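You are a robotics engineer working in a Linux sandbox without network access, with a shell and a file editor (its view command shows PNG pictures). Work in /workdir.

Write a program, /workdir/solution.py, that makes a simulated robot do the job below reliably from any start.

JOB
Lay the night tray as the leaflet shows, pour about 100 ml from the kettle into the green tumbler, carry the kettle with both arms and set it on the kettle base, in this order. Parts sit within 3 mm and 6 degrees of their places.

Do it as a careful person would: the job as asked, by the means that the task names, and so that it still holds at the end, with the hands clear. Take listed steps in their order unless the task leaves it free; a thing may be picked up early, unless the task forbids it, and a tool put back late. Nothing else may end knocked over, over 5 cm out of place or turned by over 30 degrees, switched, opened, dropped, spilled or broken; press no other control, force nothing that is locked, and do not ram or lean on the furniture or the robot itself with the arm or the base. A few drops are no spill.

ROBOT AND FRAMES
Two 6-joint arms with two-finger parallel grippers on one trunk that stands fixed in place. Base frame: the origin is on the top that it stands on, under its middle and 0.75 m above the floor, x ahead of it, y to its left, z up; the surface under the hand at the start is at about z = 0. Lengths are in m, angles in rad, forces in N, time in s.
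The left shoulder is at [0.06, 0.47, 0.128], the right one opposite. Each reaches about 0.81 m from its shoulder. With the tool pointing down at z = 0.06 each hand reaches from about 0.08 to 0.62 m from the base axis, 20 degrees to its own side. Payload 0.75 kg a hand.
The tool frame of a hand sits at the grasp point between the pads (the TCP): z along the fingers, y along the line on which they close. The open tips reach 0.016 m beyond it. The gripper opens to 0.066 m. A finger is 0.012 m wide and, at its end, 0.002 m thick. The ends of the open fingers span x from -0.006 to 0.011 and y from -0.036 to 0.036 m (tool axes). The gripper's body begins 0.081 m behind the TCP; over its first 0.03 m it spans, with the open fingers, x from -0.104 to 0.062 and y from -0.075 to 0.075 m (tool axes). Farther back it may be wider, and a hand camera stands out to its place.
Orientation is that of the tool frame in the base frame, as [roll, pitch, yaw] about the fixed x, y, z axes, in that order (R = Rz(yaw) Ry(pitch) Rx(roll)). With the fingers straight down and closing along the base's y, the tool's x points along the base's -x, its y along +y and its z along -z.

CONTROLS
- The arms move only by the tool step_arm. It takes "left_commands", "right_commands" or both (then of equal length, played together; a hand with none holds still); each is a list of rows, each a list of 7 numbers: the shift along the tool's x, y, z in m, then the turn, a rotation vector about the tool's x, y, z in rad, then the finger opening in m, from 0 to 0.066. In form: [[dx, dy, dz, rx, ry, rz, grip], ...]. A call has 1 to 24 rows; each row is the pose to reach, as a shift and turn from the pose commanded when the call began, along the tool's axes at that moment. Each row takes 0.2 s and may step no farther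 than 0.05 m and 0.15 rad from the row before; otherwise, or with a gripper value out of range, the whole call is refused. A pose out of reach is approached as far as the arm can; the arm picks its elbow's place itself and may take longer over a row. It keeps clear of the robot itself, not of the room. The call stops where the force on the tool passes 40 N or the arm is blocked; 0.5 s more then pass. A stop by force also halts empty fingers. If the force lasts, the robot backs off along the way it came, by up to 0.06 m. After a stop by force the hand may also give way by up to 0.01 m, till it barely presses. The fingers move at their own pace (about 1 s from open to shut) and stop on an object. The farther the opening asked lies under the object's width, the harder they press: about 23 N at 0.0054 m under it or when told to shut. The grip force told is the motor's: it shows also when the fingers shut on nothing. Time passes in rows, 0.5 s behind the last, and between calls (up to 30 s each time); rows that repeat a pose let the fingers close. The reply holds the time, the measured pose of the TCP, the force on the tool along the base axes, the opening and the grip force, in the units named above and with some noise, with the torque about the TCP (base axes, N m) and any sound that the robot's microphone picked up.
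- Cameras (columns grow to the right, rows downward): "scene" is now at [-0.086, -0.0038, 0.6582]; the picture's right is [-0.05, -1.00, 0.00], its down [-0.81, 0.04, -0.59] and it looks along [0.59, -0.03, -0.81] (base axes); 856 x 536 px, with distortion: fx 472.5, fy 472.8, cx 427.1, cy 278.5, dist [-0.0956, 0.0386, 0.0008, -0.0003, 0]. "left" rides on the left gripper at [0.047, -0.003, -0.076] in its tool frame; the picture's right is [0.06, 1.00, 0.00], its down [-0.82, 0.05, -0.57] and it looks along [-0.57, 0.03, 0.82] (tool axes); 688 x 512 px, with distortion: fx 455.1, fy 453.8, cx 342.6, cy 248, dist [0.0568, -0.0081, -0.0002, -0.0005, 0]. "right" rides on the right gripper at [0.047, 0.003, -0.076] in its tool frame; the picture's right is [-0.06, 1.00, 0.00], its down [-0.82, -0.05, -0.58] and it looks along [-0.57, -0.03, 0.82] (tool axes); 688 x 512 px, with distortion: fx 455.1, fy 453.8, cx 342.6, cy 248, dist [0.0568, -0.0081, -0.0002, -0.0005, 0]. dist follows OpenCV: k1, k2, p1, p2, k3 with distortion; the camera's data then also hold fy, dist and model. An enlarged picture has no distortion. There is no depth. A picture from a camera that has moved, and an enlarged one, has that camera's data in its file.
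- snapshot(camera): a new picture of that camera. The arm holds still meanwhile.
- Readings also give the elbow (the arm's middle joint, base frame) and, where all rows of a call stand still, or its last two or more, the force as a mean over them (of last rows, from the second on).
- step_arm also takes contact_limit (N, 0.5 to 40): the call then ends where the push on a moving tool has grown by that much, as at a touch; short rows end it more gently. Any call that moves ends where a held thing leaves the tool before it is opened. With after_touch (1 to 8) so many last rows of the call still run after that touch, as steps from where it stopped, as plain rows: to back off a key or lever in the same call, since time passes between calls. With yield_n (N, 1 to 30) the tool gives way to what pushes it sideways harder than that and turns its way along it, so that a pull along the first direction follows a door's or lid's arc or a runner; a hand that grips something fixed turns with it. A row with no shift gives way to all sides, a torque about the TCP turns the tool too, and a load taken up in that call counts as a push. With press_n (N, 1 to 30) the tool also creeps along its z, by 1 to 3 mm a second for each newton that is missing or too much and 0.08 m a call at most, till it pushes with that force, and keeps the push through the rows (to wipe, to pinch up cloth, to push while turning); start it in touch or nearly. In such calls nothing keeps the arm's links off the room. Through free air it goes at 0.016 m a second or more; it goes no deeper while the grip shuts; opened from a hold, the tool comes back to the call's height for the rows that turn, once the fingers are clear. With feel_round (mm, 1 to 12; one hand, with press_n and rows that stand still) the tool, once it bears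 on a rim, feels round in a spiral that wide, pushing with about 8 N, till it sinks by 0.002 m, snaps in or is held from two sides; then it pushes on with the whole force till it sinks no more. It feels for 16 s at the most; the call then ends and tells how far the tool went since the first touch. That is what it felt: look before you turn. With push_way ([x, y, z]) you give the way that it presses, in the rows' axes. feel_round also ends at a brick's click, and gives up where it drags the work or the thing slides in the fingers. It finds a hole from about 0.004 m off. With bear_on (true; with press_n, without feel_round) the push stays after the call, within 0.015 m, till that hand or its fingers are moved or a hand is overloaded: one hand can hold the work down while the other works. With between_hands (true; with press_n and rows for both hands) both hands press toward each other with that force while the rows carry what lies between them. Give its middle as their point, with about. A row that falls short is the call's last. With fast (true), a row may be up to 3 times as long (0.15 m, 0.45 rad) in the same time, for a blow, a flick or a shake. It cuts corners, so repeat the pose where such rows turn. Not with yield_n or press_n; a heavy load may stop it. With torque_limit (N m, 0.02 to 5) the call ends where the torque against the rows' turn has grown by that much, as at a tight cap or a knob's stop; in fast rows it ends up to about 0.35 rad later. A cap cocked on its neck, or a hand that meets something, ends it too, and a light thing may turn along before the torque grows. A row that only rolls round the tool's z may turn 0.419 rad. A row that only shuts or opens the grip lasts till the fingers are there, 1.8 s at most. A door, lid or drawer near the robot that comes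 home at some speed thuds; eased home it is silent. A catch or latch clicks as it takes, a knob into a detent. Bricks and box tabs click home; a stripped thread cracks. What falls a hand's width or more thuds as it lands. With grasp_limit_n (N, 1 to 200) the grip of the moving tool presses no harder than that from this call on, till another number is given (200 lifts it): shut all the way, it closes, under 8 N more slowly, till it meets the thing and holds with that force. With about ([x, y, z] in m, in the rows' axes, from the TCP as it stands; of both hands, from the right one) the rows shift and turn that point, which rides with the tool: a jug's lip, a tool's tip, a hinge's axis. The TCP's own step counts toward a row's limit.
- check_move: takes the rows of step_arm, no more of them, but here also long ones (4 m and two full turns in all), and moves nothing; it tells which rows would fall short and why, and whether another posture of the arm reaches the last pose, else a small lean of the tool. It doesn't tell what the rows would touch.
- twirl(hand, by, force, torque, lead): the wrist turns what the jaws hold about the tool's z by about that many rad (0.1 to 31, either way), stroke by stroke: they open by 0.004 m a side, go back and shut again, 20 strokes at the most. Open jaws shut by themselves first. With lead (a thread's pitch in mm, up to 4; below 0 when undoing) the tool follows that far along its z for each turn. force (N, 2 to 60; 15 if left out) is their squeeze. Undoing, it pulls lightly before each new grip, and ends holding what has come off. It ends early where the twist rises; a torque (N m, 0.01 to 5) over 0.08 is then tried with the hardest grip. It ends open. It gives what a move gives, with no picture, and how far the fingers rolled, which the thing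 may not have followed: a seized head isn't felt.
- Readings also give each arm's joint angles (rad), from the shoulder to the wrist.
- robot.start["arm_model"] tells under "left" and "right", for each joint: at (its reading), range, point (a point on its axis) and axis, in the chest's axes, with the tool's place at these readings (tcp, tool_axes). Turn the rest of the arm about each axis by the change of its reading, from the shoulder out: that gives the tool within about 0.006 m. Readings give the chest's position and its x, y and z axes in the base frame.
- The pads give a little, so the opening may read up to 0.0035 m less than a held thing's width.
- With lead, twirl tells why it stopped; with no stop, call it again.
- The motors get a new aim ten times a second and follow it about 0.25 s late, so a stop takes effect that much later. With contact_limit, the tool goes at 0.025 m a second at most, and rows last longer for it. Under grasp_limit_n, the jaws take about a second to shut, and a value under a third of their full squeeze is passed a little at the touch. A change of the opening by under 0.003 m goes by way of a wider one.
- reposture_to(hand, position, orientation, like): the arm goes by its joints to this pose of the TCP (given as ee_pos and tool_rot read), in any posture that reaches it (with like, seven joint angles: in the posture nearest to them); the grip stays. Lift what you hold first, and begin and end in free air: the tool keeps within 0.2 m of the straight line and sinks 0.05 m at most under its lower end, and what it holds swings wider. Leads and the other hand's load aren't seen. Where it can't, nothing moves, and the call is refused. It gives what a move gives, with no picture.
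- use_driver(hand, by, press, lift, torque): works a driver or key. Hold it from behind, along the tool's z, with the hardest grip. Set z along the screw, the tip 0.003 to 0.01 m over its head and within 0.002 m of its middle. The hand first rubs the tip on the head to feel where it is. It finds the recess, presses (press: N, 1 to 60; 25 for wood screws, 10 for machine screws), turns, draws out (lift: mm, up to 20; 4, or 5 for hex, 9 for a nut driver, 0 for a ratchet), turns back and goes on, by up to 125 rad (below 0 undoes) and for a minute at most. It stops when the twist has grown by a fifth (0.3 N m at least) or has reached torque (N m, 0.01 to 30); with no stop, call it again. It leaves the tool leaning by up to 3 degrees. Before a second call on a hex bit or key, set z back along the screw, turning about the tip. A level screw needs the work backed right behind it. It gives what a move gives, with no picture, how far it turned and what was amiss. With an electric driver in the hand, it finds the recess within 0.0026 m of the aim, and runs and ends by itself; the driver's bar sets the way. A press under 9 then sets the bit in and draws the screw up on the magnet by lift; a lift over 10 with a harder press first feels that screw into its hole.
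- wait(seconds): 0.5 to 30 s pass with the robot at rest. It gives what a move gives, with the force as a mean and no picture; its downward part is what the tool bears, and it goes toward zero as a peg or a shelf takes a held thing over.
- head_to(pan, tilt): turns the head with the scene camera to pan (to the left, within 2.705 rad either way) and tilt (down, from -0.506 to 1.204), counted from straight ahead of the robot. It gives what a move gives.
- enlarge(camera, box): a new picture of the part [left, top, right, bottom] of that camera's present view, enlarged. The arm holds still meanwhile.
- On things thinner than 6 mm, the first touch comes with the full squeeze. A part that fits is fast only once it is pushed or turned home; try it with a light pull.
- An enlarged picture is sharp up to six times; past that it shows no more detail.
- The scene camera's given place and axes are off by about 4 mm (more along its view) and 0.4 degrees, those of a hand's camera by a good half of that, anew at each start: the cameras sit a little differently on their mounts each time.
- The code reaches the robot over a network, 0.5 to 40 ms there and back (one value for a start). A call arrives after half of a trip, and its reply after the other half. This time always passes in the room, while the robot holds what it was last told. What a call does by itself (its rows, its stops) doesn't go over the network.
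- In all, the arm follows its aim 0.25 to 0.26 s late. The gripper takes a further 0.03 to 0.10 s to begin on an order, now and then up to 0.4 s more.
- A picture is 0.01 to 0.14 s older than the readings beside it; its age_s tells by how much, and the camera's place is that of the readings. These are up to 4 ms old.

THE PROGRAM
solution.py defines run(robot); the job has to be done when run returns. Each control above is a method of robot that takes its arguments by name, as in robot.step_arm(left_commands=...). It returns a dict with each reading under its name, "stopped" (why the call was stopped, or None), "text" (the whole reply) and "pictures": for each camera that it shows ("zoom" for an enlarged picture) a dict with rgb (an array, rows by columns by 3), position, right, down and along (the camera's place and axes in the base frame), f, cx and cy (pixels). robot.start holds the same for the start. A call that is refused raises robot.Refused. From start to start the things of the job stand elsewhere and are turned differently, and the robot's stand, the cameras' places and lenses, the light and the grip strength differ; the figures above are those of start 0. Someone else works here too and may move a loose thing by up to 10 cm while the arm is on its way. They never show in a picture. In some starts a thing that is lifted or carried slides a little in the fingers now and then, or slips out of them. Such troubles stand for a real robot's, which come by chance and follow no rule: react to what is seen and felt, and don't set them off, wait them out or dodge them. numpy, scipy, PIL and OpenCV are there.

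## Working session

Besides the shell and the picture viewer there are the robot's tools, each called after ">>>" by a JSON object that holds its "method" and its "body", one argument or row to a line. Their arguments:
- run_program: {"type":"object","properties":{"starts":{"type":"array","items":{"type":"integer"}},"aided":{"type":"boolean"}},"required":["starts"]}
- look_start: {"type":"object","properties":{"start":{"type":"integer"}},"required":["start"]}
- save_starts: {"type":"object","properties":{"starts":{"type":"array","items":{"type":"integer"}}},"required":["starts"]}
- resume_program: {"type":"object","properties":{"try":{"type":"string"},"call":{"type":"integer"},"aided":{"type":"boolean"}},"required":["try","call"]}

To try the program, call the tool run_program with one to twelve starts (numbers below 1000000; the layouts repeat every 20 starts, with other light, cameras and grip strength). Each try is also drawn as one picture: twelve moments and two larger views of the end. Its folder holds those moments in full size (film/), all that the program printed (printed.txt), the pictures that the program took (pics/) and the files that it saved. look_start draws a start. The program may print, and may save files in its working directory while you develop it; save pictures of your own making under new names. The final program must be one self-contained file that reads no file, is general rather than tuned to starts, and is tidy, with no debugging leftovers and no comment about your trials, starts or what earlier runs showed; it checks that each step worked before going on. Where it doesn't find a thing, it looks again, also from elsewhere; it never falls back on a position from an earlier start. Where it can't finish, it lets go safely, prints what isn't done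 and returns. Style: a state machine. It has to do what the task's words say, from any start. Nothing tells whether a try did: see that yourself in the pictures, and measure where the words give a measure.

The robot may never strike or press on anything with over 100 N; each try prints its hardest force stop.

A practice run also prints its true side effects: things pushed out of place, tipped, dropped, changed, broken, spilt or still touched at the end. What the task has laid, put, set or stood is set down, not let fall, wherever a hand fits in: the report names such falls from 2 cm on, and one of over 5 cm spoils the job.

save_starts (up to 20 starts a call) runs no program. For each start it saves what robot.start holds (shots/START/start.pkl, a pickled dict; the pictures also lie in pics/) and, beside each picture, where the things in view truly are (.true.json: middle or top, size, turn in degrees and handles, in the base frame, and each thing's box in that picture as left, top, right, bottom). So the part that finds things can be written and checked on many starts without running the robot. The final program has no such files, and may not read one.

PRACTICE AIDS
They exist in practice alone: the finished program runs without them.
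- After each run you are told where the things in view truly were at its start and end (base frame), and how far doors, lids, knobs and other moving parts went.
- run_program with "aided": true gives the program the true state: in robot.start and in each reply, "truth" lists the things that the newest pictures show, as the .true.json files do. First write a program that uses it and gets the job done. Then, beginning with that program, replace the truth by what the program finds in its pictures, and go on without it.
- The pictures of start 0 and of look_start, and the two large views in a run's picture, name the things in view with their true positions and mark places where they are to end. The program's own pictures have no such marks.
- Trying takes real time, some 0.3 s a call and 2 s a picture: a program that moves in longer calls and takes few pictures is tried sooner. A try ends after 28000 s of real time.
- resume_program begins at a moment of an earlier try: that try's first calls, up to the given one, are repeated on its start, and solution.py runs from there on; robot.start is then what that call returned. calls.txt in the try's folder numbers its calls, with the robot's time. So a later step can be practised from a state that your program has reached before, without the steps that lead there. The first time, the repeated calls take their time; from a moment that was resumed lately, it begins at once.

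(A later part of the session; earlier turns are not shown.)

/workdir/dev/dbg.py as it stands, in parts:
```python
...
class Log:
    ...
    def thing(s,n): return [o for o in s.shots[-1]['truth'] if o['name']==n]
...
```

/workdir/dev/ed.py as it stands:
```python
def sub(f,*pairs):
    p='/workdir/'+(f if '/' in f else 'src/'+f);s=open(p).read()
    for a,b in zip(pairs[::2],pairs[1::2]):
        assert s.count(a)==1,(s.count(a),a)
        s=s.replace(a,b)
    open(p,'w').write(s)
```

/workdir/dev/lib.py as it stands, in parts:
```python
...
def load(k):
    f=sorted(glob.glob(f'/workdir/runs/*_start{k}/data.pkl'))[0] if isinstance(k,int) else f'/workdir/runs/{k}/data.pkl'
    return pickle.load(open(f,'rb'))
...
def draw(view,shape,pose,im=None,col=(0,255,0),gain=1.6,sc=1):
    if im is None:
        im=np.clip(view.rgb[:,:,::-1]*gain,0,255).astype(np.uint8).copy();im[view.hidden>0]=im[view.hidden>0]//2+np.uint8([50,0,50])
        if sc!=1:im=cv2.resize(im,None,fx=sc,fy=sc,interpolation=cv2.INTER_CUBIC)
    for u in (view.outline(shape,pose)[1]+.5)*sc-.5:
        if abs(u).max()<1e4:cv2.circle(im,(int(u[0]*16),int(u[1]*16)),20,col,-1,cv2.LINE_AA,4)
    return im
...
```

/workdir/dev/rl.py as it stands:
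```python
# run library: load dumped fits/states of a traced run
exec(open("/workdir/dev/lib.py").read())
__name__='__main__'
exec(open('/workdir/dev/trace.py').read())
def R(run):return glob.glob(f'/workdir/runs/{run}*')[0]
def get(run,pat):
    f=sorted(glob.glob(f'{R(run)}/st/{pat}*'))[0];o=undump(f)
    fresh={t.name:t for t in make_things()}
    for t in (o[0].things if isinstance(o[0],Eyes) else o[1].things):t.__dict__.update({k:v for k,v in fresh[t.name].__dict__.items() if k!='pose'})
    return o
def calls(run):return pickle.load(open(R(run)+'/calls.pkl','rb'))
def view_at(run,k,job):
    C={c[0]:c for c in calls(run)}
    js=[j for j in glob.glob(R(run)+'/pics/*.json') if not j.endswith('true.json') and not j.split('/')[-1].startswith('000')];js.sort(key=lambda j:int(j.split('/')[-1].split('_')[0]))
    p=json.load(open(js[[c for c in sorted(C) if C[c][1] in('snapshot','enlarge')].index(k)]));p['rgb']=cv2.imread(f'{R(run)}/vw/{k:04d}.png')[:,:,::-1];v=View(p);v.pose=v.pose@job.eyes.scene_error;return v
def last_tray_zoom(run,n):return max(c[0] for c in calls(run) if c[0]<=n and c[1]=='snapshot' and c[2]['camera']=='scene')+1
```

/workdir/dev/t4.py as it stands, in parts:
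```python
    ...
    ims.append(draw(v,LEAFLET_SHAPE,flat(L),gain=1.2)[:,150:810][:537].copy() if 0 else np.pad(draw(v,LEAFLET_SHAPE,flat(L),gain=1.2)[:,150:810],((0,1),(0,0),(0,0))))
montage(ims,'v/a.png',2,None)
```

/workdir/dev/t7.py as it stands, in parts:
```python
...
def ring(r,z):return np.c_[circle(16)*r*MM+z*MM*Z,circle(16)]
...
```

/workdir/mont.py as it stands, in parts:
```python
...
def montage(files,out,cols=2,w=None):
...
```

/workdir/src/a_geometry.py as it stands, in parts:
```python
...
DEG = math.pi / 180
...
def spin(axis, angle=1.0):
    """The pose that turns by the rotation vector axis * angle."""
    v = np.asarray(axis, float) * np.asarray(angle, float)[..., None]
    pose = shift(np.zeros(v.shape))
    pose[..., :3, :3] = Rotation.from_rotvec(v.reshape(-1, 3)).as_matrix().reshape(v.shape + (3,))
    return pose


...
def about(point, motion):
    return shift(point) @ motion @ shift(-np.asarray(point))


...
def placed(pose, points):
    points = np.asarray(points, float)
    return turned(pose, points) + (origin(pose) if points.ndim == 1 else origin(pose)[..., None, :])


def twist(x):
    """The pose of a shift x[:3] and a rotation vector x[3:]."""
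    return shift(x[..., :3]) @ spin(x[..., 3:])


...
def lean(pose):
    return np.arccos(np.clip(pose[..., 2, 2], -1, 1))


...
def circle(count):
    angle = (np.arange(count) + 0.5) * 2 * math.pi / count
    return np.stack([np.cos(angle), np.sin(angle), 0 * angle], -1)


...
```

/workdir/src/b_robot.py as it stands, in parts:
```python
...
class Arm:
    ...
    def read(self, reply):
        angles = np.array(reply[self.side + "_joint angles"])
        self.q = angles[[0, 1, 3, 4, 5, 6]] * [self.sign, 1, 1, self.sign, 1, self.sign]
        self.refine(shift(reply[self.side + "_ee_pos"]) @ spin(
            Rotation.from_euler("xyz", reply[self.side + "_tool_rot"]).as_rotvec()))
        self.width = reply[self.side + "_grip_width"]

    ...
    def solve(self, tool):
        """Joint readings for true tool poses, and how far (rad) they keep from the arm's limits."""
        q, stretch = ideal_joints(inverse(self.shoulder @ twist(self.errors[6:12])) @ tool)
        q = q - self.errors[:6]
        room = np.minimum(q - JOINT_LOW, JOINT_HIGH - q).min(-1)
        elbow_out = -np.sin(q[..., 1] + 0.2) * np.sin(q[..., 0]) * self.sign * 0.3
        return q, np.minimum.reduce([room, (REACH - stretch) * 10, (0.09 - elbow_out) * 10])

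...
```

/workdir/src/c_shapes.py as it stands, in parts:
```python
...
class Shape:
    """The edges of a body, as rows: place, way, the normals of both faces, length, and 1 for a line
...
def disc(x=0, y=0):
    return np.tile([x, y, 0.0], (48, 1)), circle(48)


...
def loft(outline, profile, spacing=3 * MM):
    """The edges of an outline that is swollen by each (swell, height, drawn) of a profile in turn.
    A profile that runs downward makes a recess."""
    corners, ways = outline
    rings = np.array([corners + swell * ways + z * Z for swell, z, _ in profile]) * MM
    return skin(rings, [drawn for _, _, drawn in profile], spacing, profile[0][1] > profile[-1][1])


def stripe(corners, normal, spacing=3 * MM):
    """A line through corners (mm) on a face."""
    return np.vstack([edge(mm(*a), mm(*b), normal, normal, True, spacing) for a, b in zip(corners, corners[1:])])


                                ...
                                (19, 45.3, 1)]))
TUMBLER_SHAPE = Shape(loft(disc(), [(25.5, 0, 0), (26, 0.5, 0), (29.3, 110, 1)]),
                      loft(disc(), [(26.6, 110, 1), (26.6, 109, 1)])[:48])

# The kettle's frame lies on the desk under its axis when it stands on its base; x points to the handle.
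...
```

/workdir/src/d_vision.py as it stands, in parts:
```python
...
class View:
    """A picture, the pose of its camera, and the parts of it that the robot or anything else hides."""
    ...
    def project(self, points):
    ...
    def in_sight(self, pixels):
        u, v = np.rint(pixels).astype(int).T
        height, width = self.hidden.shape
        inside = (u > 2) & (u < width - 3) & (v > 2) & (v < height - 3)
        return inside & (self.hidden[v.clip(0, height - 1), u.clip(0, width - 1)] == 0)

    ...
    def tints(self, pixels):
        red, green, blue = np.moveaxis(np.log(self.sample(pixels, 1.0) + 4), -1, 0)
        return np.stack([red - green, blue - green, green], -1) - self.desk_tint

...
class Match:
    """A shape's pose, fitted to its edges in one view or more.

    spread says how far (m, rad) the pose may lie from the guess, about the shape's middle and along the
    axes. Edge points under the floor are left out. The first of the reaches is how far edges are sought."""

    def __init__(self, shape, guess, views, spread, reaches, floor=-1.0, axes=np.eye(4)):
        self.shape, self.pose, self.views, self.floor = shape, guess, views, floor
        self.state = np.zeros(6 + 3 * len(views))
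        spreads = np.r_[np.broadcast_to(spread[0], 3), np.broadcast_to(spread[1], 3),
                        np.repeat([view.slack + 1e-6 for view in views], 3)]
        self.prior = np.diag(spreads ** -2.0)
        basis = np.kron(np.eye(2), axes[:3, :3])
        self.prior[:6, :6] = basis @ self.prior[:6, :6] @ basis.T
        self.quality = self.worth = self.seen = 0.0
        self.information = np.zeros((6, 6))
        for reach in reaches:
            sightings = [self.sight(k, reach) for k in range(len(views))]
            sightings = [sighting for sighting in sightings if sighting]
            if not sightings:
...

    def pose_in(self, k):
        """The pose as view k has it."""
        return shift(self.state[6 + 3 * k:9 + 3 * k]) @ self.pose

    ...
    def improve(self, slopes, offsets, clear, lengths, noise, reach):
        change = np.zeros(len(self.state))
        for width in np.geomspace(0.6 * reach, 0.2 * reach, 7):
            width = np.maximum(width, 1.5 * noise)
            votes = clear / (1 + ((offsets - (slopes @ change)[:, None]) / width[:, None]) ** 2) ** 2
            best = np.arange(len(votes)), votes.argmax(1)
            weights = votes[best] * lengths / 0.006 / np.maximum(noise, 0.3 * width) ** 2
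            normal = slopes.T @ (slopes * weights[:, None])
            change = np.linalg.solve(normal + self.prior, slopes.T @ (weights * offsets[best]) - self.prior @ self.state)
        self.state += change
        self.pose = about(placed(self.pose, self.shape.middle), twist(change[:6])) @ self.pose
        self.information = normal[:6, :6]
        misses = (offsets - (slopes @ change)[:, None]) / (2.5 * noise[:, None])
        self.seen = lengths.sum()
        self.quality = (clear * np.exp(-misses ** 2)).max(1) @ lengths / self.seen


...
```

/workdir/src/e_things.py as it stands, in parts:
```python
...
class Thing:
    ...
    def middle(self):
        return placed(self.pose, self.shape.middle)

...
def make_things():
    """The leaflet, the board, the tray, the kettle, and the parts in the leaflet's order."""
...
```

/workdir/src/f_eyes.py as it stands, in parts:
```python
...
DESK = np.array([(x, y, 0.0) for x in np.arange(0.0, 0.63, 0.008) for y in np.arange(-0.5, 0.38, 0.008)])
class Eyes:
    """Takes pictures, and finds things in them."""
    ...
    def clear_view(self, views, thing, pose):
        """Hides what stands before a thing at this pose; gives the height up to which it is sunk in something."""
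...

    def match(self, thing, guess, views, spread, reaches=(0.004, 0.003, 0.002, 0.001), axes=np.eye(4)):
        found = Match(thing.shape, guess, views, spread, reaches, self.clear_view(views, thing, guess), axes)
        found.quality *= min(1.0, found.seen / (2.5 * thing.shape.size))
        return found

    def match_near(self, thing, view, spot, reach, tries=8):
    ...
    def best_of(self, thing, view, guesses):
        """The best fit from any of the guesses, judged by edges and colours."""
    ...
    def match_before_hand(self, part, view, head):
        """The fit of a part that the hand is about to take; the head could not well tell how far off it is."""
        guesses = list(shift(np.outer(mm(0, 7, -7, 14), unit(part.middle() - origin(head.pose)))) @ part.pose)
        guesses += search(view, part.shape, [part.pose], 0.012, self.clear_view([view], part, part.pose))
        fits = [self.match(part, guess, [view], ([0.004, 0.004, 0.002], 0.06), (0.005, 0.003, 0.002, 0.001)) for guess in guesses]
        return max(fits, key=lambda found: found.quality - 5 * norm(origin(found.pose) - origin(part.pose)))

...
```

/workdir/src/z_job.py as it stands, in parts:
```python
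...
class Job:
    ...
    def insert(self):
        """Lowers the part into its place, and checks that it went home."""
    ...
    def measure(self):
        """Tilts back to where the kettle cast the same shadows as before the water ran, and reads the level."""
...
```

View /workdir/v/a.png

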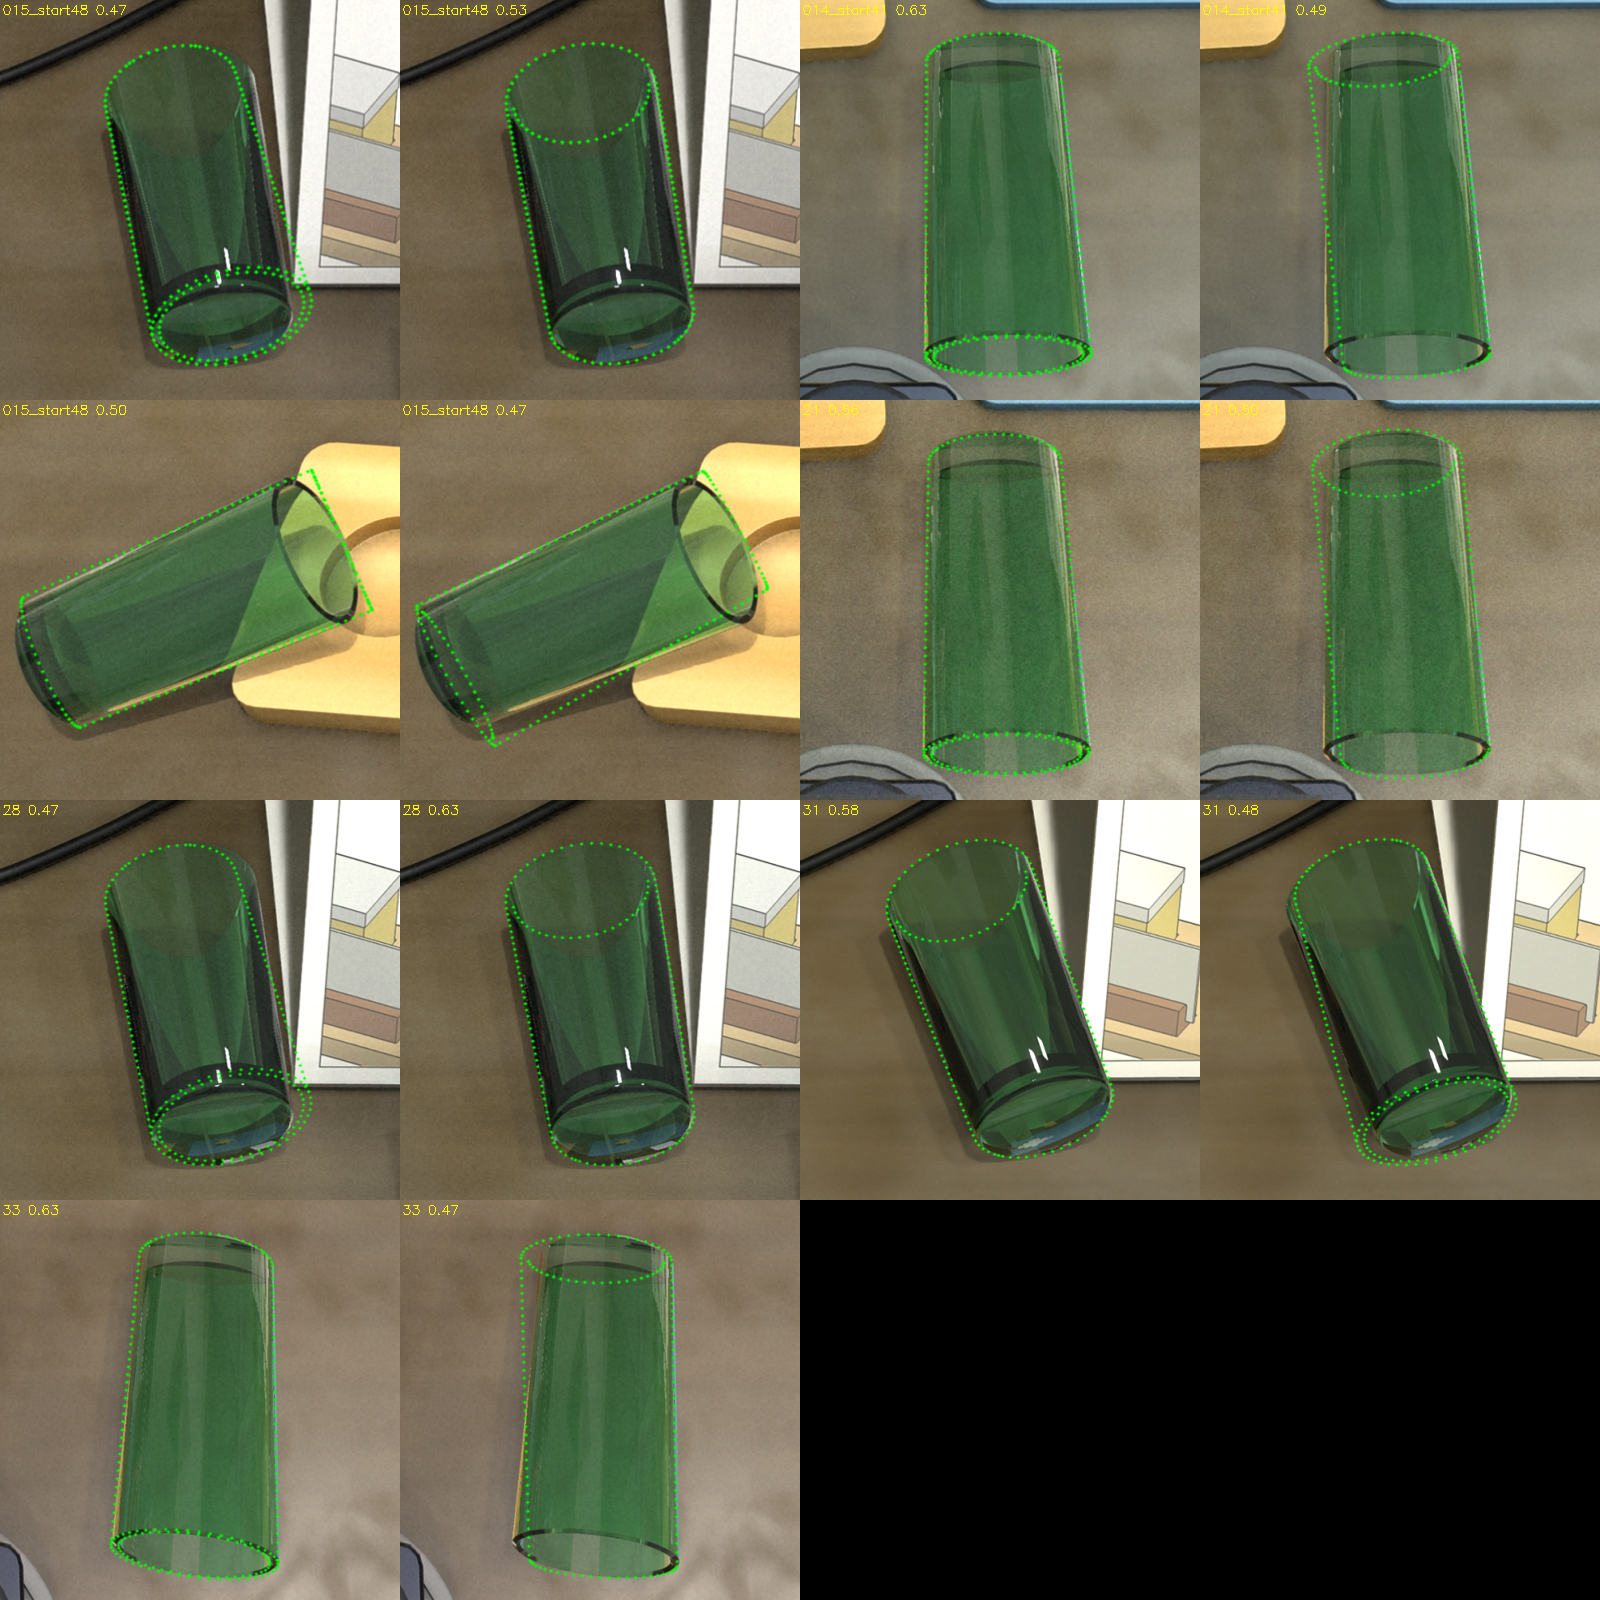

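```bash
cd /workdir; cat dev/ed.py; cat > dev/c4.py <<'E'
from rl import *
np.set_printoptions(precision=1)
cases=[]
for run,f in (('015_start48','f0015_measure_tumbler'),('014_start41','f0016_measure_tumbler'),('015_start40','f0015_measure_tumbler'),('015_start43','f0015_measure_tumbler'),('015_start45','f0015_measure_tumbler')):
    eyes,th,a,kw=get(run,f);cases.append((run,eyes,th,a[0],a[1]))
for k in (21,28,31,33):
    D=load(k);z=[s for s in D['shots'][1:] if 'tumbler' in s['tag']][0];v=View(z['pic']);o=[o for o in D['shots'][0]['truth'] if 'tumbler' in o['name']][0]
    things=make_things();eyes=Eyes(None,things);ov=View(D['shots'][0]['pic']);px=ov.project(DESK[(np.abs(DESK[:, :2] - [0.32, 0]) < [0.22, 0.4]).all(1)]);v.desk_tint=np.median(ov.tints(px[None,ov.in_sight(px)])[0],0)
    cases.append((str(k),eyes,things[-1],v,np.array(o['centre'])))
base=[eyes.measure(th,view,spot).pose for name,eyes,th,view,spot in cases]
inner=loft(disc(), [(26.6, 110, 1), (26.6, 109, 1)])[:48]
shapes={'old':TUMBLER_SHAPE,
 'foot':Shape(loft(disc(), [(26, 0, 1), (29.3, 110, 1)]),inner),
 'foot+9':Shape(loft(disc(), [(26, 0, 1), (26.27,9,1),(29.3, 110, 1)]),inner),
 'foot+12':Shape(loft(disc(), [(26, 0, 1), (26.3,12,1),(29.3, 110, 1)]),inner)}
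hand=[get('015_start48',f) for f in ('f0246_match_before','f0248_match_before')]
for sn,sh in shapes.items():
    line=sn
    for (name,eyes,th,view,spot),p in zip(cases,base):
        th.shape=sh
        nudges = about(th.shape.middle, spin([0 * X, X, -X, Y, -Y], 9 * DEG))
        fs=[eyes.best_of(th,view,q@nudges) for q in (p,p@about(th.shape.middle,spin(Y,math.pi)))]
        line+=f' | {name[-2:]} {fs[0].quality:.2f}/{fs[1].quality:.2f}'
    for eyes,th,a,kw in hand:
        th.shape=sh;p=th.pose;fs=[]
        for q in (p,about(th.middle(),spin(Z,math.pi))@p):
            th.pose=q;fs.append(eyes.match_before_hand(th,*a))
        th.pose=p;line+=f' | hand {fs[0].quality:.2f}/{fs[1].quality:.2f}'
    print(line)
E
python dev/c4.py
```

```text
def sub(f,*pairs):
    p='/workdir/'+(f if '/' in f else 'src/'+f);s=open(p).read()
    for a,b in zip(pairs[::2],pairs[1::2]):
        assert s.count(a)==1,(s.count(a),a)
        s=s.replace(a,b)
    open(p,'w').write(s)
old | 48 0.47/0.51 | 41 0.61/0.47 | 40 0.74/0.42 | 43 0.79/0.41 | 45 0.81/0.41 | 21 0.57/0.48 | 28 0.47/0.57 | 31 0.60/0.47 | 33 0.61/0.42 | hand 0.44/0.49 | hand 0.49/0.53
foot | 48 0.47/0.51 | 41 0.65/0.46 | 40 0.74/0.47 | 43 0.80/0.50 | 45 0.81/0.49 | 21 0.58/0.47 | 28 0.47/0.66 | 31 0.61/0.47 | 33 0.61/0.41 | hand 0.44/0.49 | hand 0.49/0.53
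foot+9 | 48 0.44/0.46 | 41 0.58/0.40 | 40 0.71/0.41 | 43 0.72/0.46 | 45 0.78/0.44 | 21 0.54/0.45 | 28 0.44/0.63 | 31 0.48/0.43 | 33 0.55/0.38 | hand 0.45/0.45 | hand 0.49/0.52
foot+12 | 48 0.43/0.52 | 41 0.58/0.43 | 40 0.71/0.43 | 43 0.77/0.45 | 45 0.78/0.51 | 21 0.56/0.45 | 28 0.43/0.60 | 31 0.55/0.43 | 33 0.59/0.38 | hand 0.41/0.46 | hand 0.48/0.53
```

```bash
cd /workdir; python - <<'E'
s=open('dev/c4.py').read()
a=s.index("shapes={");b=s.index("hand=[")
s=s[:a]+'''ring=lambda r,z,n:stripe([*(circle(48)*r+z*Z),circle(48)[0]*r+z*Z],n)
shapes={'foot':Shape(loft(disc(), [(26, 0, 1), (29.3, 110, 1)]),ring(26.6,110,Z)),
 'plain':Shape(loft(disc(), [(26, 0, 1), (29.3, 110, 1)])),
 'outline':Shape(loft(disc(), [(26, 0, 0), (29.3, 110, 0)]))}
ims=[]
'''+s[b:]
s=s.replace("        th.pose=p;line+=","        if sn=='foot':ims+=[draw(a[0],th.shape,f.pose,gain=1.3) for f in fs]\n        th.pose=p;line+=")
s=s.replace("        line+=f' | {name[-2:]}","        if sn=='foot' and name[-2:]=='48':ims+=[cv2.resize(draw(view,th.shape,f.pose,gain=2.5)[:512,84:772],(688,512)) for f in fs]\n        line+=f' | {name[-2:]}")
s+="montage(ims,'v/a.png',2,None)\n"
open('dev/c4.py','w').write(s)
E
python dev/c4.py
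```

```text
foot | 48 0.47/0.56 | 41 0.65/0.51 | 40 0.74/0.53 | 43 0.80/0.56 | 45 0.81/0.62 | 21 0.58/0.53 | 28 0.47/0.74 | 31 0.64/0.47 | 33 0.60/0.46 | hand 0.44/0.55 | hand 0.49/0.67
plain | 48 0.49/0.56 | 41 0.69/0.51 | 40 0.73/0.53 | 43 0.80/0.56 | 45 0.72/0.62 | 21 0.66/0.53 | 28 0.50/0.74 | 31 0.64/0.49 | 33 0.71/0.46 | hand 0.54/0.55 | hand 0.46/0.67
outline | 48 0.53/0.55 | 41 0.75/0.55 | 40 0.75/0.49 | 43 0.78/0.50 | 45 0.74/0.51 | 21 0.71/0.55 | 28 0.54/0.74 | 31 0.62/0.52 | 33 0.70/0.50 | hand 0.54/0.61 | hand 0.52/0.69
```

View /workdir/v/a.png

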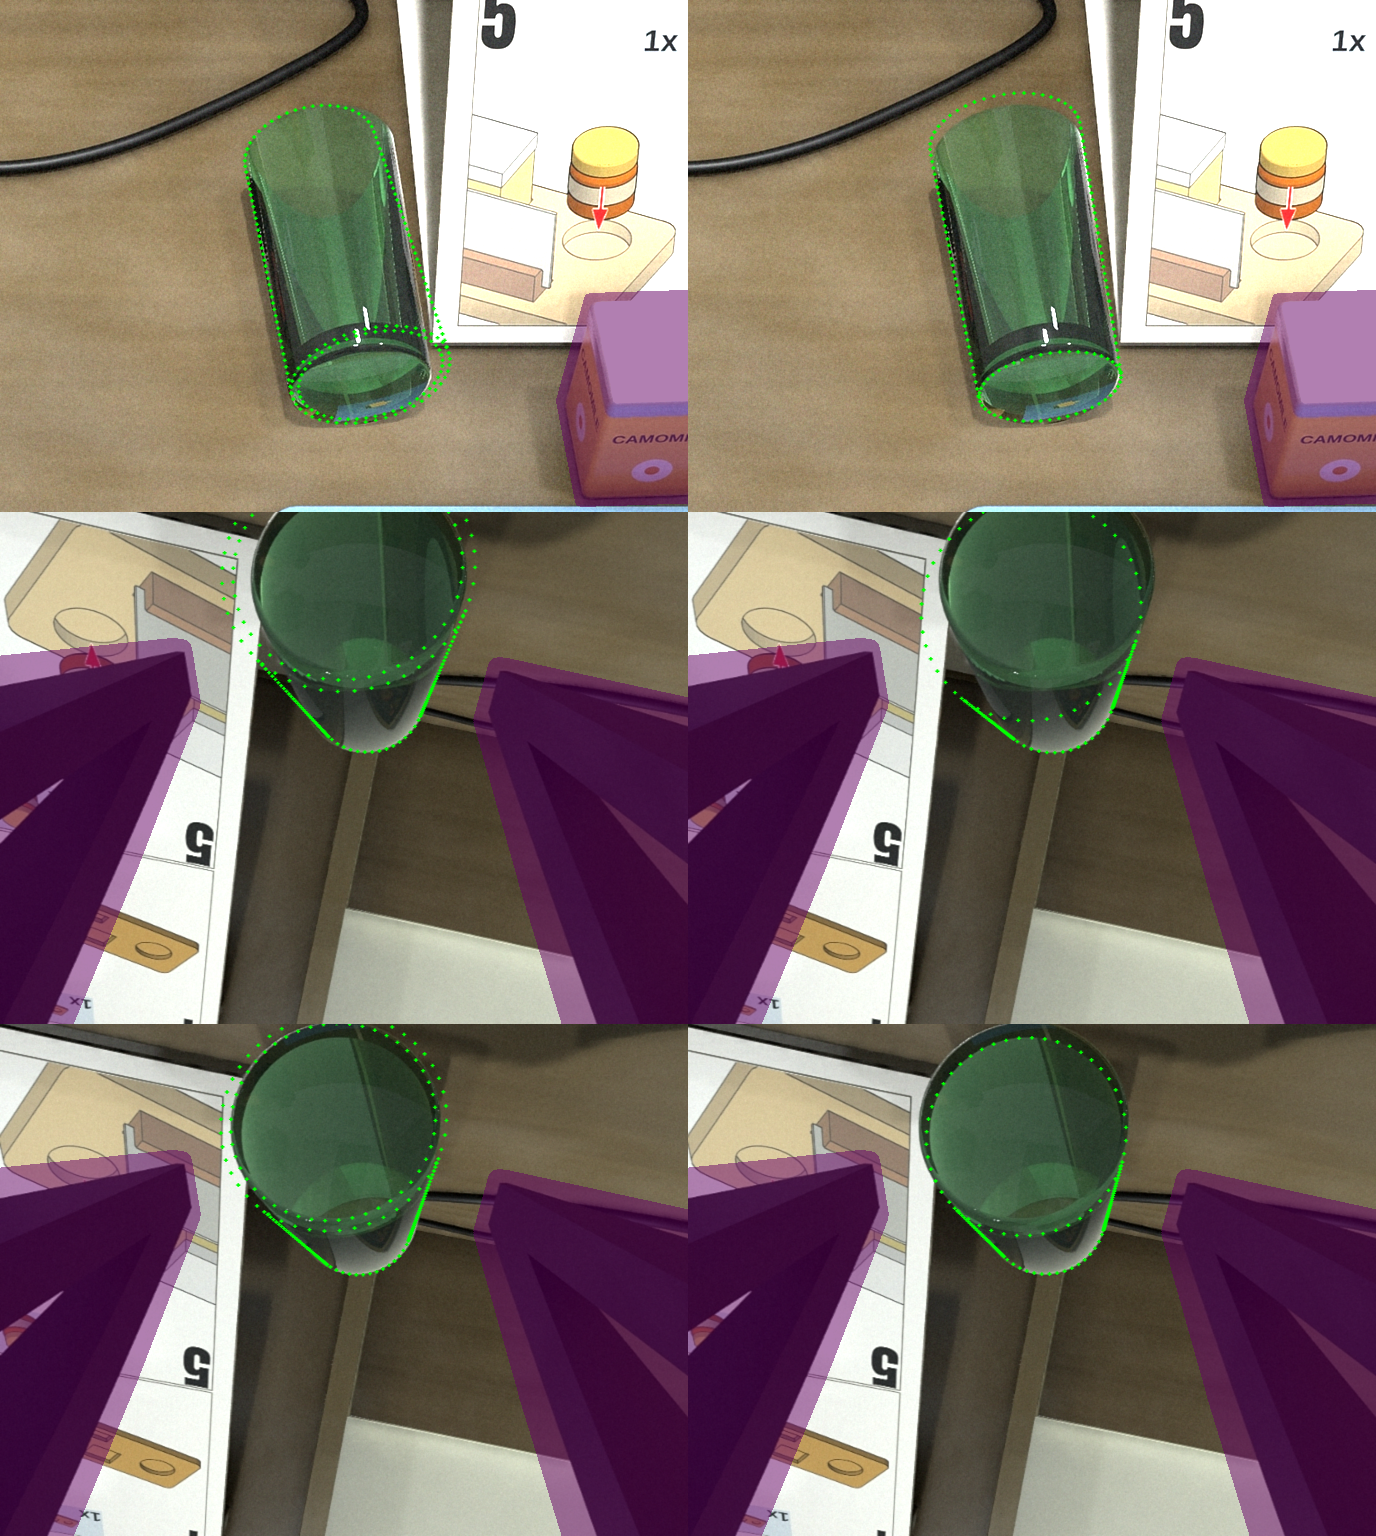

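```bash
cd /workdir; python - <<'E'
import sys;sys.path.insert(0,'dev')
from ed import sub
sub('d_vision.py','''    axes. Edge points under the floor are left out. The first of the reaches is how far edges are sought."""

    def __init__(self, shape, guess, views, spread, reaches, floor=-1.0, axes=np.eye(4)):
        self.shape, self.pose, self.views, self.floor = shape, guess, views, floor
        self.state = np.zeros(6 + 3 * len(views))
''','''    axes. Edge points under the floor are left out. The first of the reaches is how far edges are sought.
    The state holds the shift and turn from the guess, and a shift for each view."""

    def __init__(self, shape, guess, views, spread, reaches, floor, axes, state=None):
        self.shape, self.views, self.floor = shape, views, floor
        self.state = np.zeros(6 + 3 * len(views)) if state is None else state
        self.pose = about(placed(guess, shape.middle), twist(self.state[:6])) @ guess
''','''    def pose_in(self, k):''','''    def merit(self):
        return self.quality - 0.004 * self.state @ self.prior @ self.state

    def jolted(self, random):
        """A state near this one, from which to fit anew."""
        return self.state + 0.6 * np.linalg.solve(np.linalg.cholesky(self.prior).T, random.normal(size=len(self.state)))

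    def pose_in(self, k):''',
'''        self.quality = (clear * np.exp(-misses ** 2)).max(1) @ lengths / self.seen
''','''        self.quality = (clear * np.exp(-misses ** 2)).max(1) @ lengths / max(self.seen, 2.5 * self.shape.size)
''')
sub('f_eyes.py','''    def match(self, thing, guess, views, spread, reaches=(0.004, 0.003, 0.002, 0.001), axes=np.eye(4)):
        found = Match(thing.shape, guess, views, spread, reaches, self.clear_view(views, thing, guess), axes)
        found.quality *= min(1.0, found.seen / (2.5 * thing.shape.size))
        return found
''','''    def match(self, thing, guess, views, spread, reaches=(0.004, 0.003, 0.002, 0.001), axes=np.eye(4), retries=0):
        """The fit of a thing near a guess; retries get it past edges that only nearly fit."""
        fit = functools.partial(Match, thing.shape, guess, views, spread, reaches, self.clear_view(views, thing, guess), axes)
        found, random = fit(), np.random.default_rng(0)
        for _ in range(retries):
            found = max(found, fit(found.jolted(random)), key=Match.merit)
        return found
''')
sub('c_shapes.py','''TUMBLER_SHAPE = Shape(loft(disc(), [(25.5, 0, 0), (26, 0.5, 0), (29.3, 110, 1)]),
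                      loft(disc(), [(26.6, 110, 1), (26.6, 109, 1)])[:48])
''','''TUMBLER_SHAPE = Shape(loft(disc(), [(26, 0, 1), (29.3, 110, 1)]), stripe(np.r_[circle(48), circle(48)[:1]] * 26.6 + 110 * Z, Z))
''')
E
cat > dev/c4.py <<'E'
from rl import *
np.set_printoptions(precision=1)
cases=[]
for run,f in (('015_start48','f0015_measure_tumbler'),('014_start41','f0016_measure_tumbler')):
    eyes,th,a,kw=get(run,f);cases.append((run,eyes,th,a[0],a[1]))
for k in (21,28,31,33):
    D=load(k);z=[s for s in D['shots'][1:] if 'tumbler' in s['tag']][0];v=View(z['pic']);o=[o for o in D['shots'][0]['truth'] if 'tumbler' in o['name']][0]
    things=make_things();eyes=Eyes(None,things);ov=View(D['shots'][0]['pic']);px=ov.project(DESK[(np.abs(DESK[:, :2] - [0.32, 0]) < [0.22, 0.4]).all(1)]);v.desk_tint=np.median(ov.tints(px[None,ov.in_sight(px)])[0],0)
    cases.append((str(k),eyes,things[-1],v,np.array(o['centre'])))
base=[eyes.measure(th,view,spot).pose for name,eyes,th,view,spot in cases]
hand=[get('015_start48',f) for f in ('f0246_match_before','f0248_match_before')]
for reaches in ((0.004,0.003,0.002,0.001),(0.003,0.0015,0.001)):
 for tries in (0,15,40):
    line=f'{tries}';ims=[];t0=time.time()
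    for (name,eyes,th,view,spot),p in zip(cases,base):
        fs=[eyes.match(th,q,[view],([0.005,0.005,0.002],0.08),reaches,retries=tries) for q in (p,about(placed(p,th.shape.middle),spin(Z,math.pi))@p)]
        line+=f' | {name[-2:]} {fs[0].quality:.2f}/{fs[1].quality:.2f} {lean(max(fs,key=Match.merit).pose)/DEG:.0f}'
        if name[-2:]=='48':ims+=[cv2.resize(draw(view,th.shape,f.pose,gain=2.5)[:512,84:772],(688,512)) for f in fs]
    for eyes,th,a,kw in hand:
        p=th.pose;fs=[eyes.match(th,q,[a[0]],([0.004,0.004,0.002],0.06),reaches,retries=tries) for q in (p,about(placed(p,th.shape.middle),spin(Z,math.pi))@p)]
        ims+=[draw(a[0],th.shape,f.pose,gain=1.3) for f in fs];line+=f' | hand {fs[0].quality:.2f}/{fs[1].quality:.2f}'
    print(line,round(time.time()-t0))
montage(ims,'v/a.png',2,None)
E
python dev/c4.py
```

```text
0 | 48 0.53/0.39 94 | 41 0.60/0.50 89 | 21 0.58/0.48 89 | 28 0.44/0.64 94 | 31 0.56/0.45 95 | 33 0.60/0.49 89 | hand 0.41/0.47 | hand 0.48/0.54 0
15 | 48 0.65/0.44 91 | 41 0.61/0.53 88 | 21 0.58/0.55 87 | 28 0.47/0.73 90 | 31 0.65/0.47 91 | 33 0.61/0.49 89 | hand 0.51/0.74 | hand 0.51/0.73 3
40 | 48 0.65/0.44 91 | 41 0.62/0.53 87 | 21 0.59/0.55 88 | 28 0.47/0.73 90 | 31 0.67/0.47 92 | 33 0.61/0.49 89 | hand 0.51/0.74 | hand 0.51/0.73 9
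0 | 48 0.54/0.39 95 | 41 0.61/0.42 88 | 21 0.57/0.47 89 | 28 0.44/0.66 94 | 31 0.56/0.46 95 | 33 0.61/0.47 88 | hand 0.44/0.48 | hand 0.39/0.55 0
15 | 48 0.64/0.44 91 | 41 0.61/0.50 88 | 21 0.57/0.54 89 | 28 0.45/0.74 90 | 31 0.67/0.46 92 | 33 0.60/0.47 89 | hand 0.51/0.73 | hand 0.48/0.73 3
40 | 48 0.64/0.44 91 | 41 0.61/0.51 88 | 21 0.58/0.55 87 | 28 0.47/0.74 90 | 31 0.67/0.46 92 | 33 0.60/0.47 89 | hand 0.51/0.73 | hand 0.52/0.73 7
```

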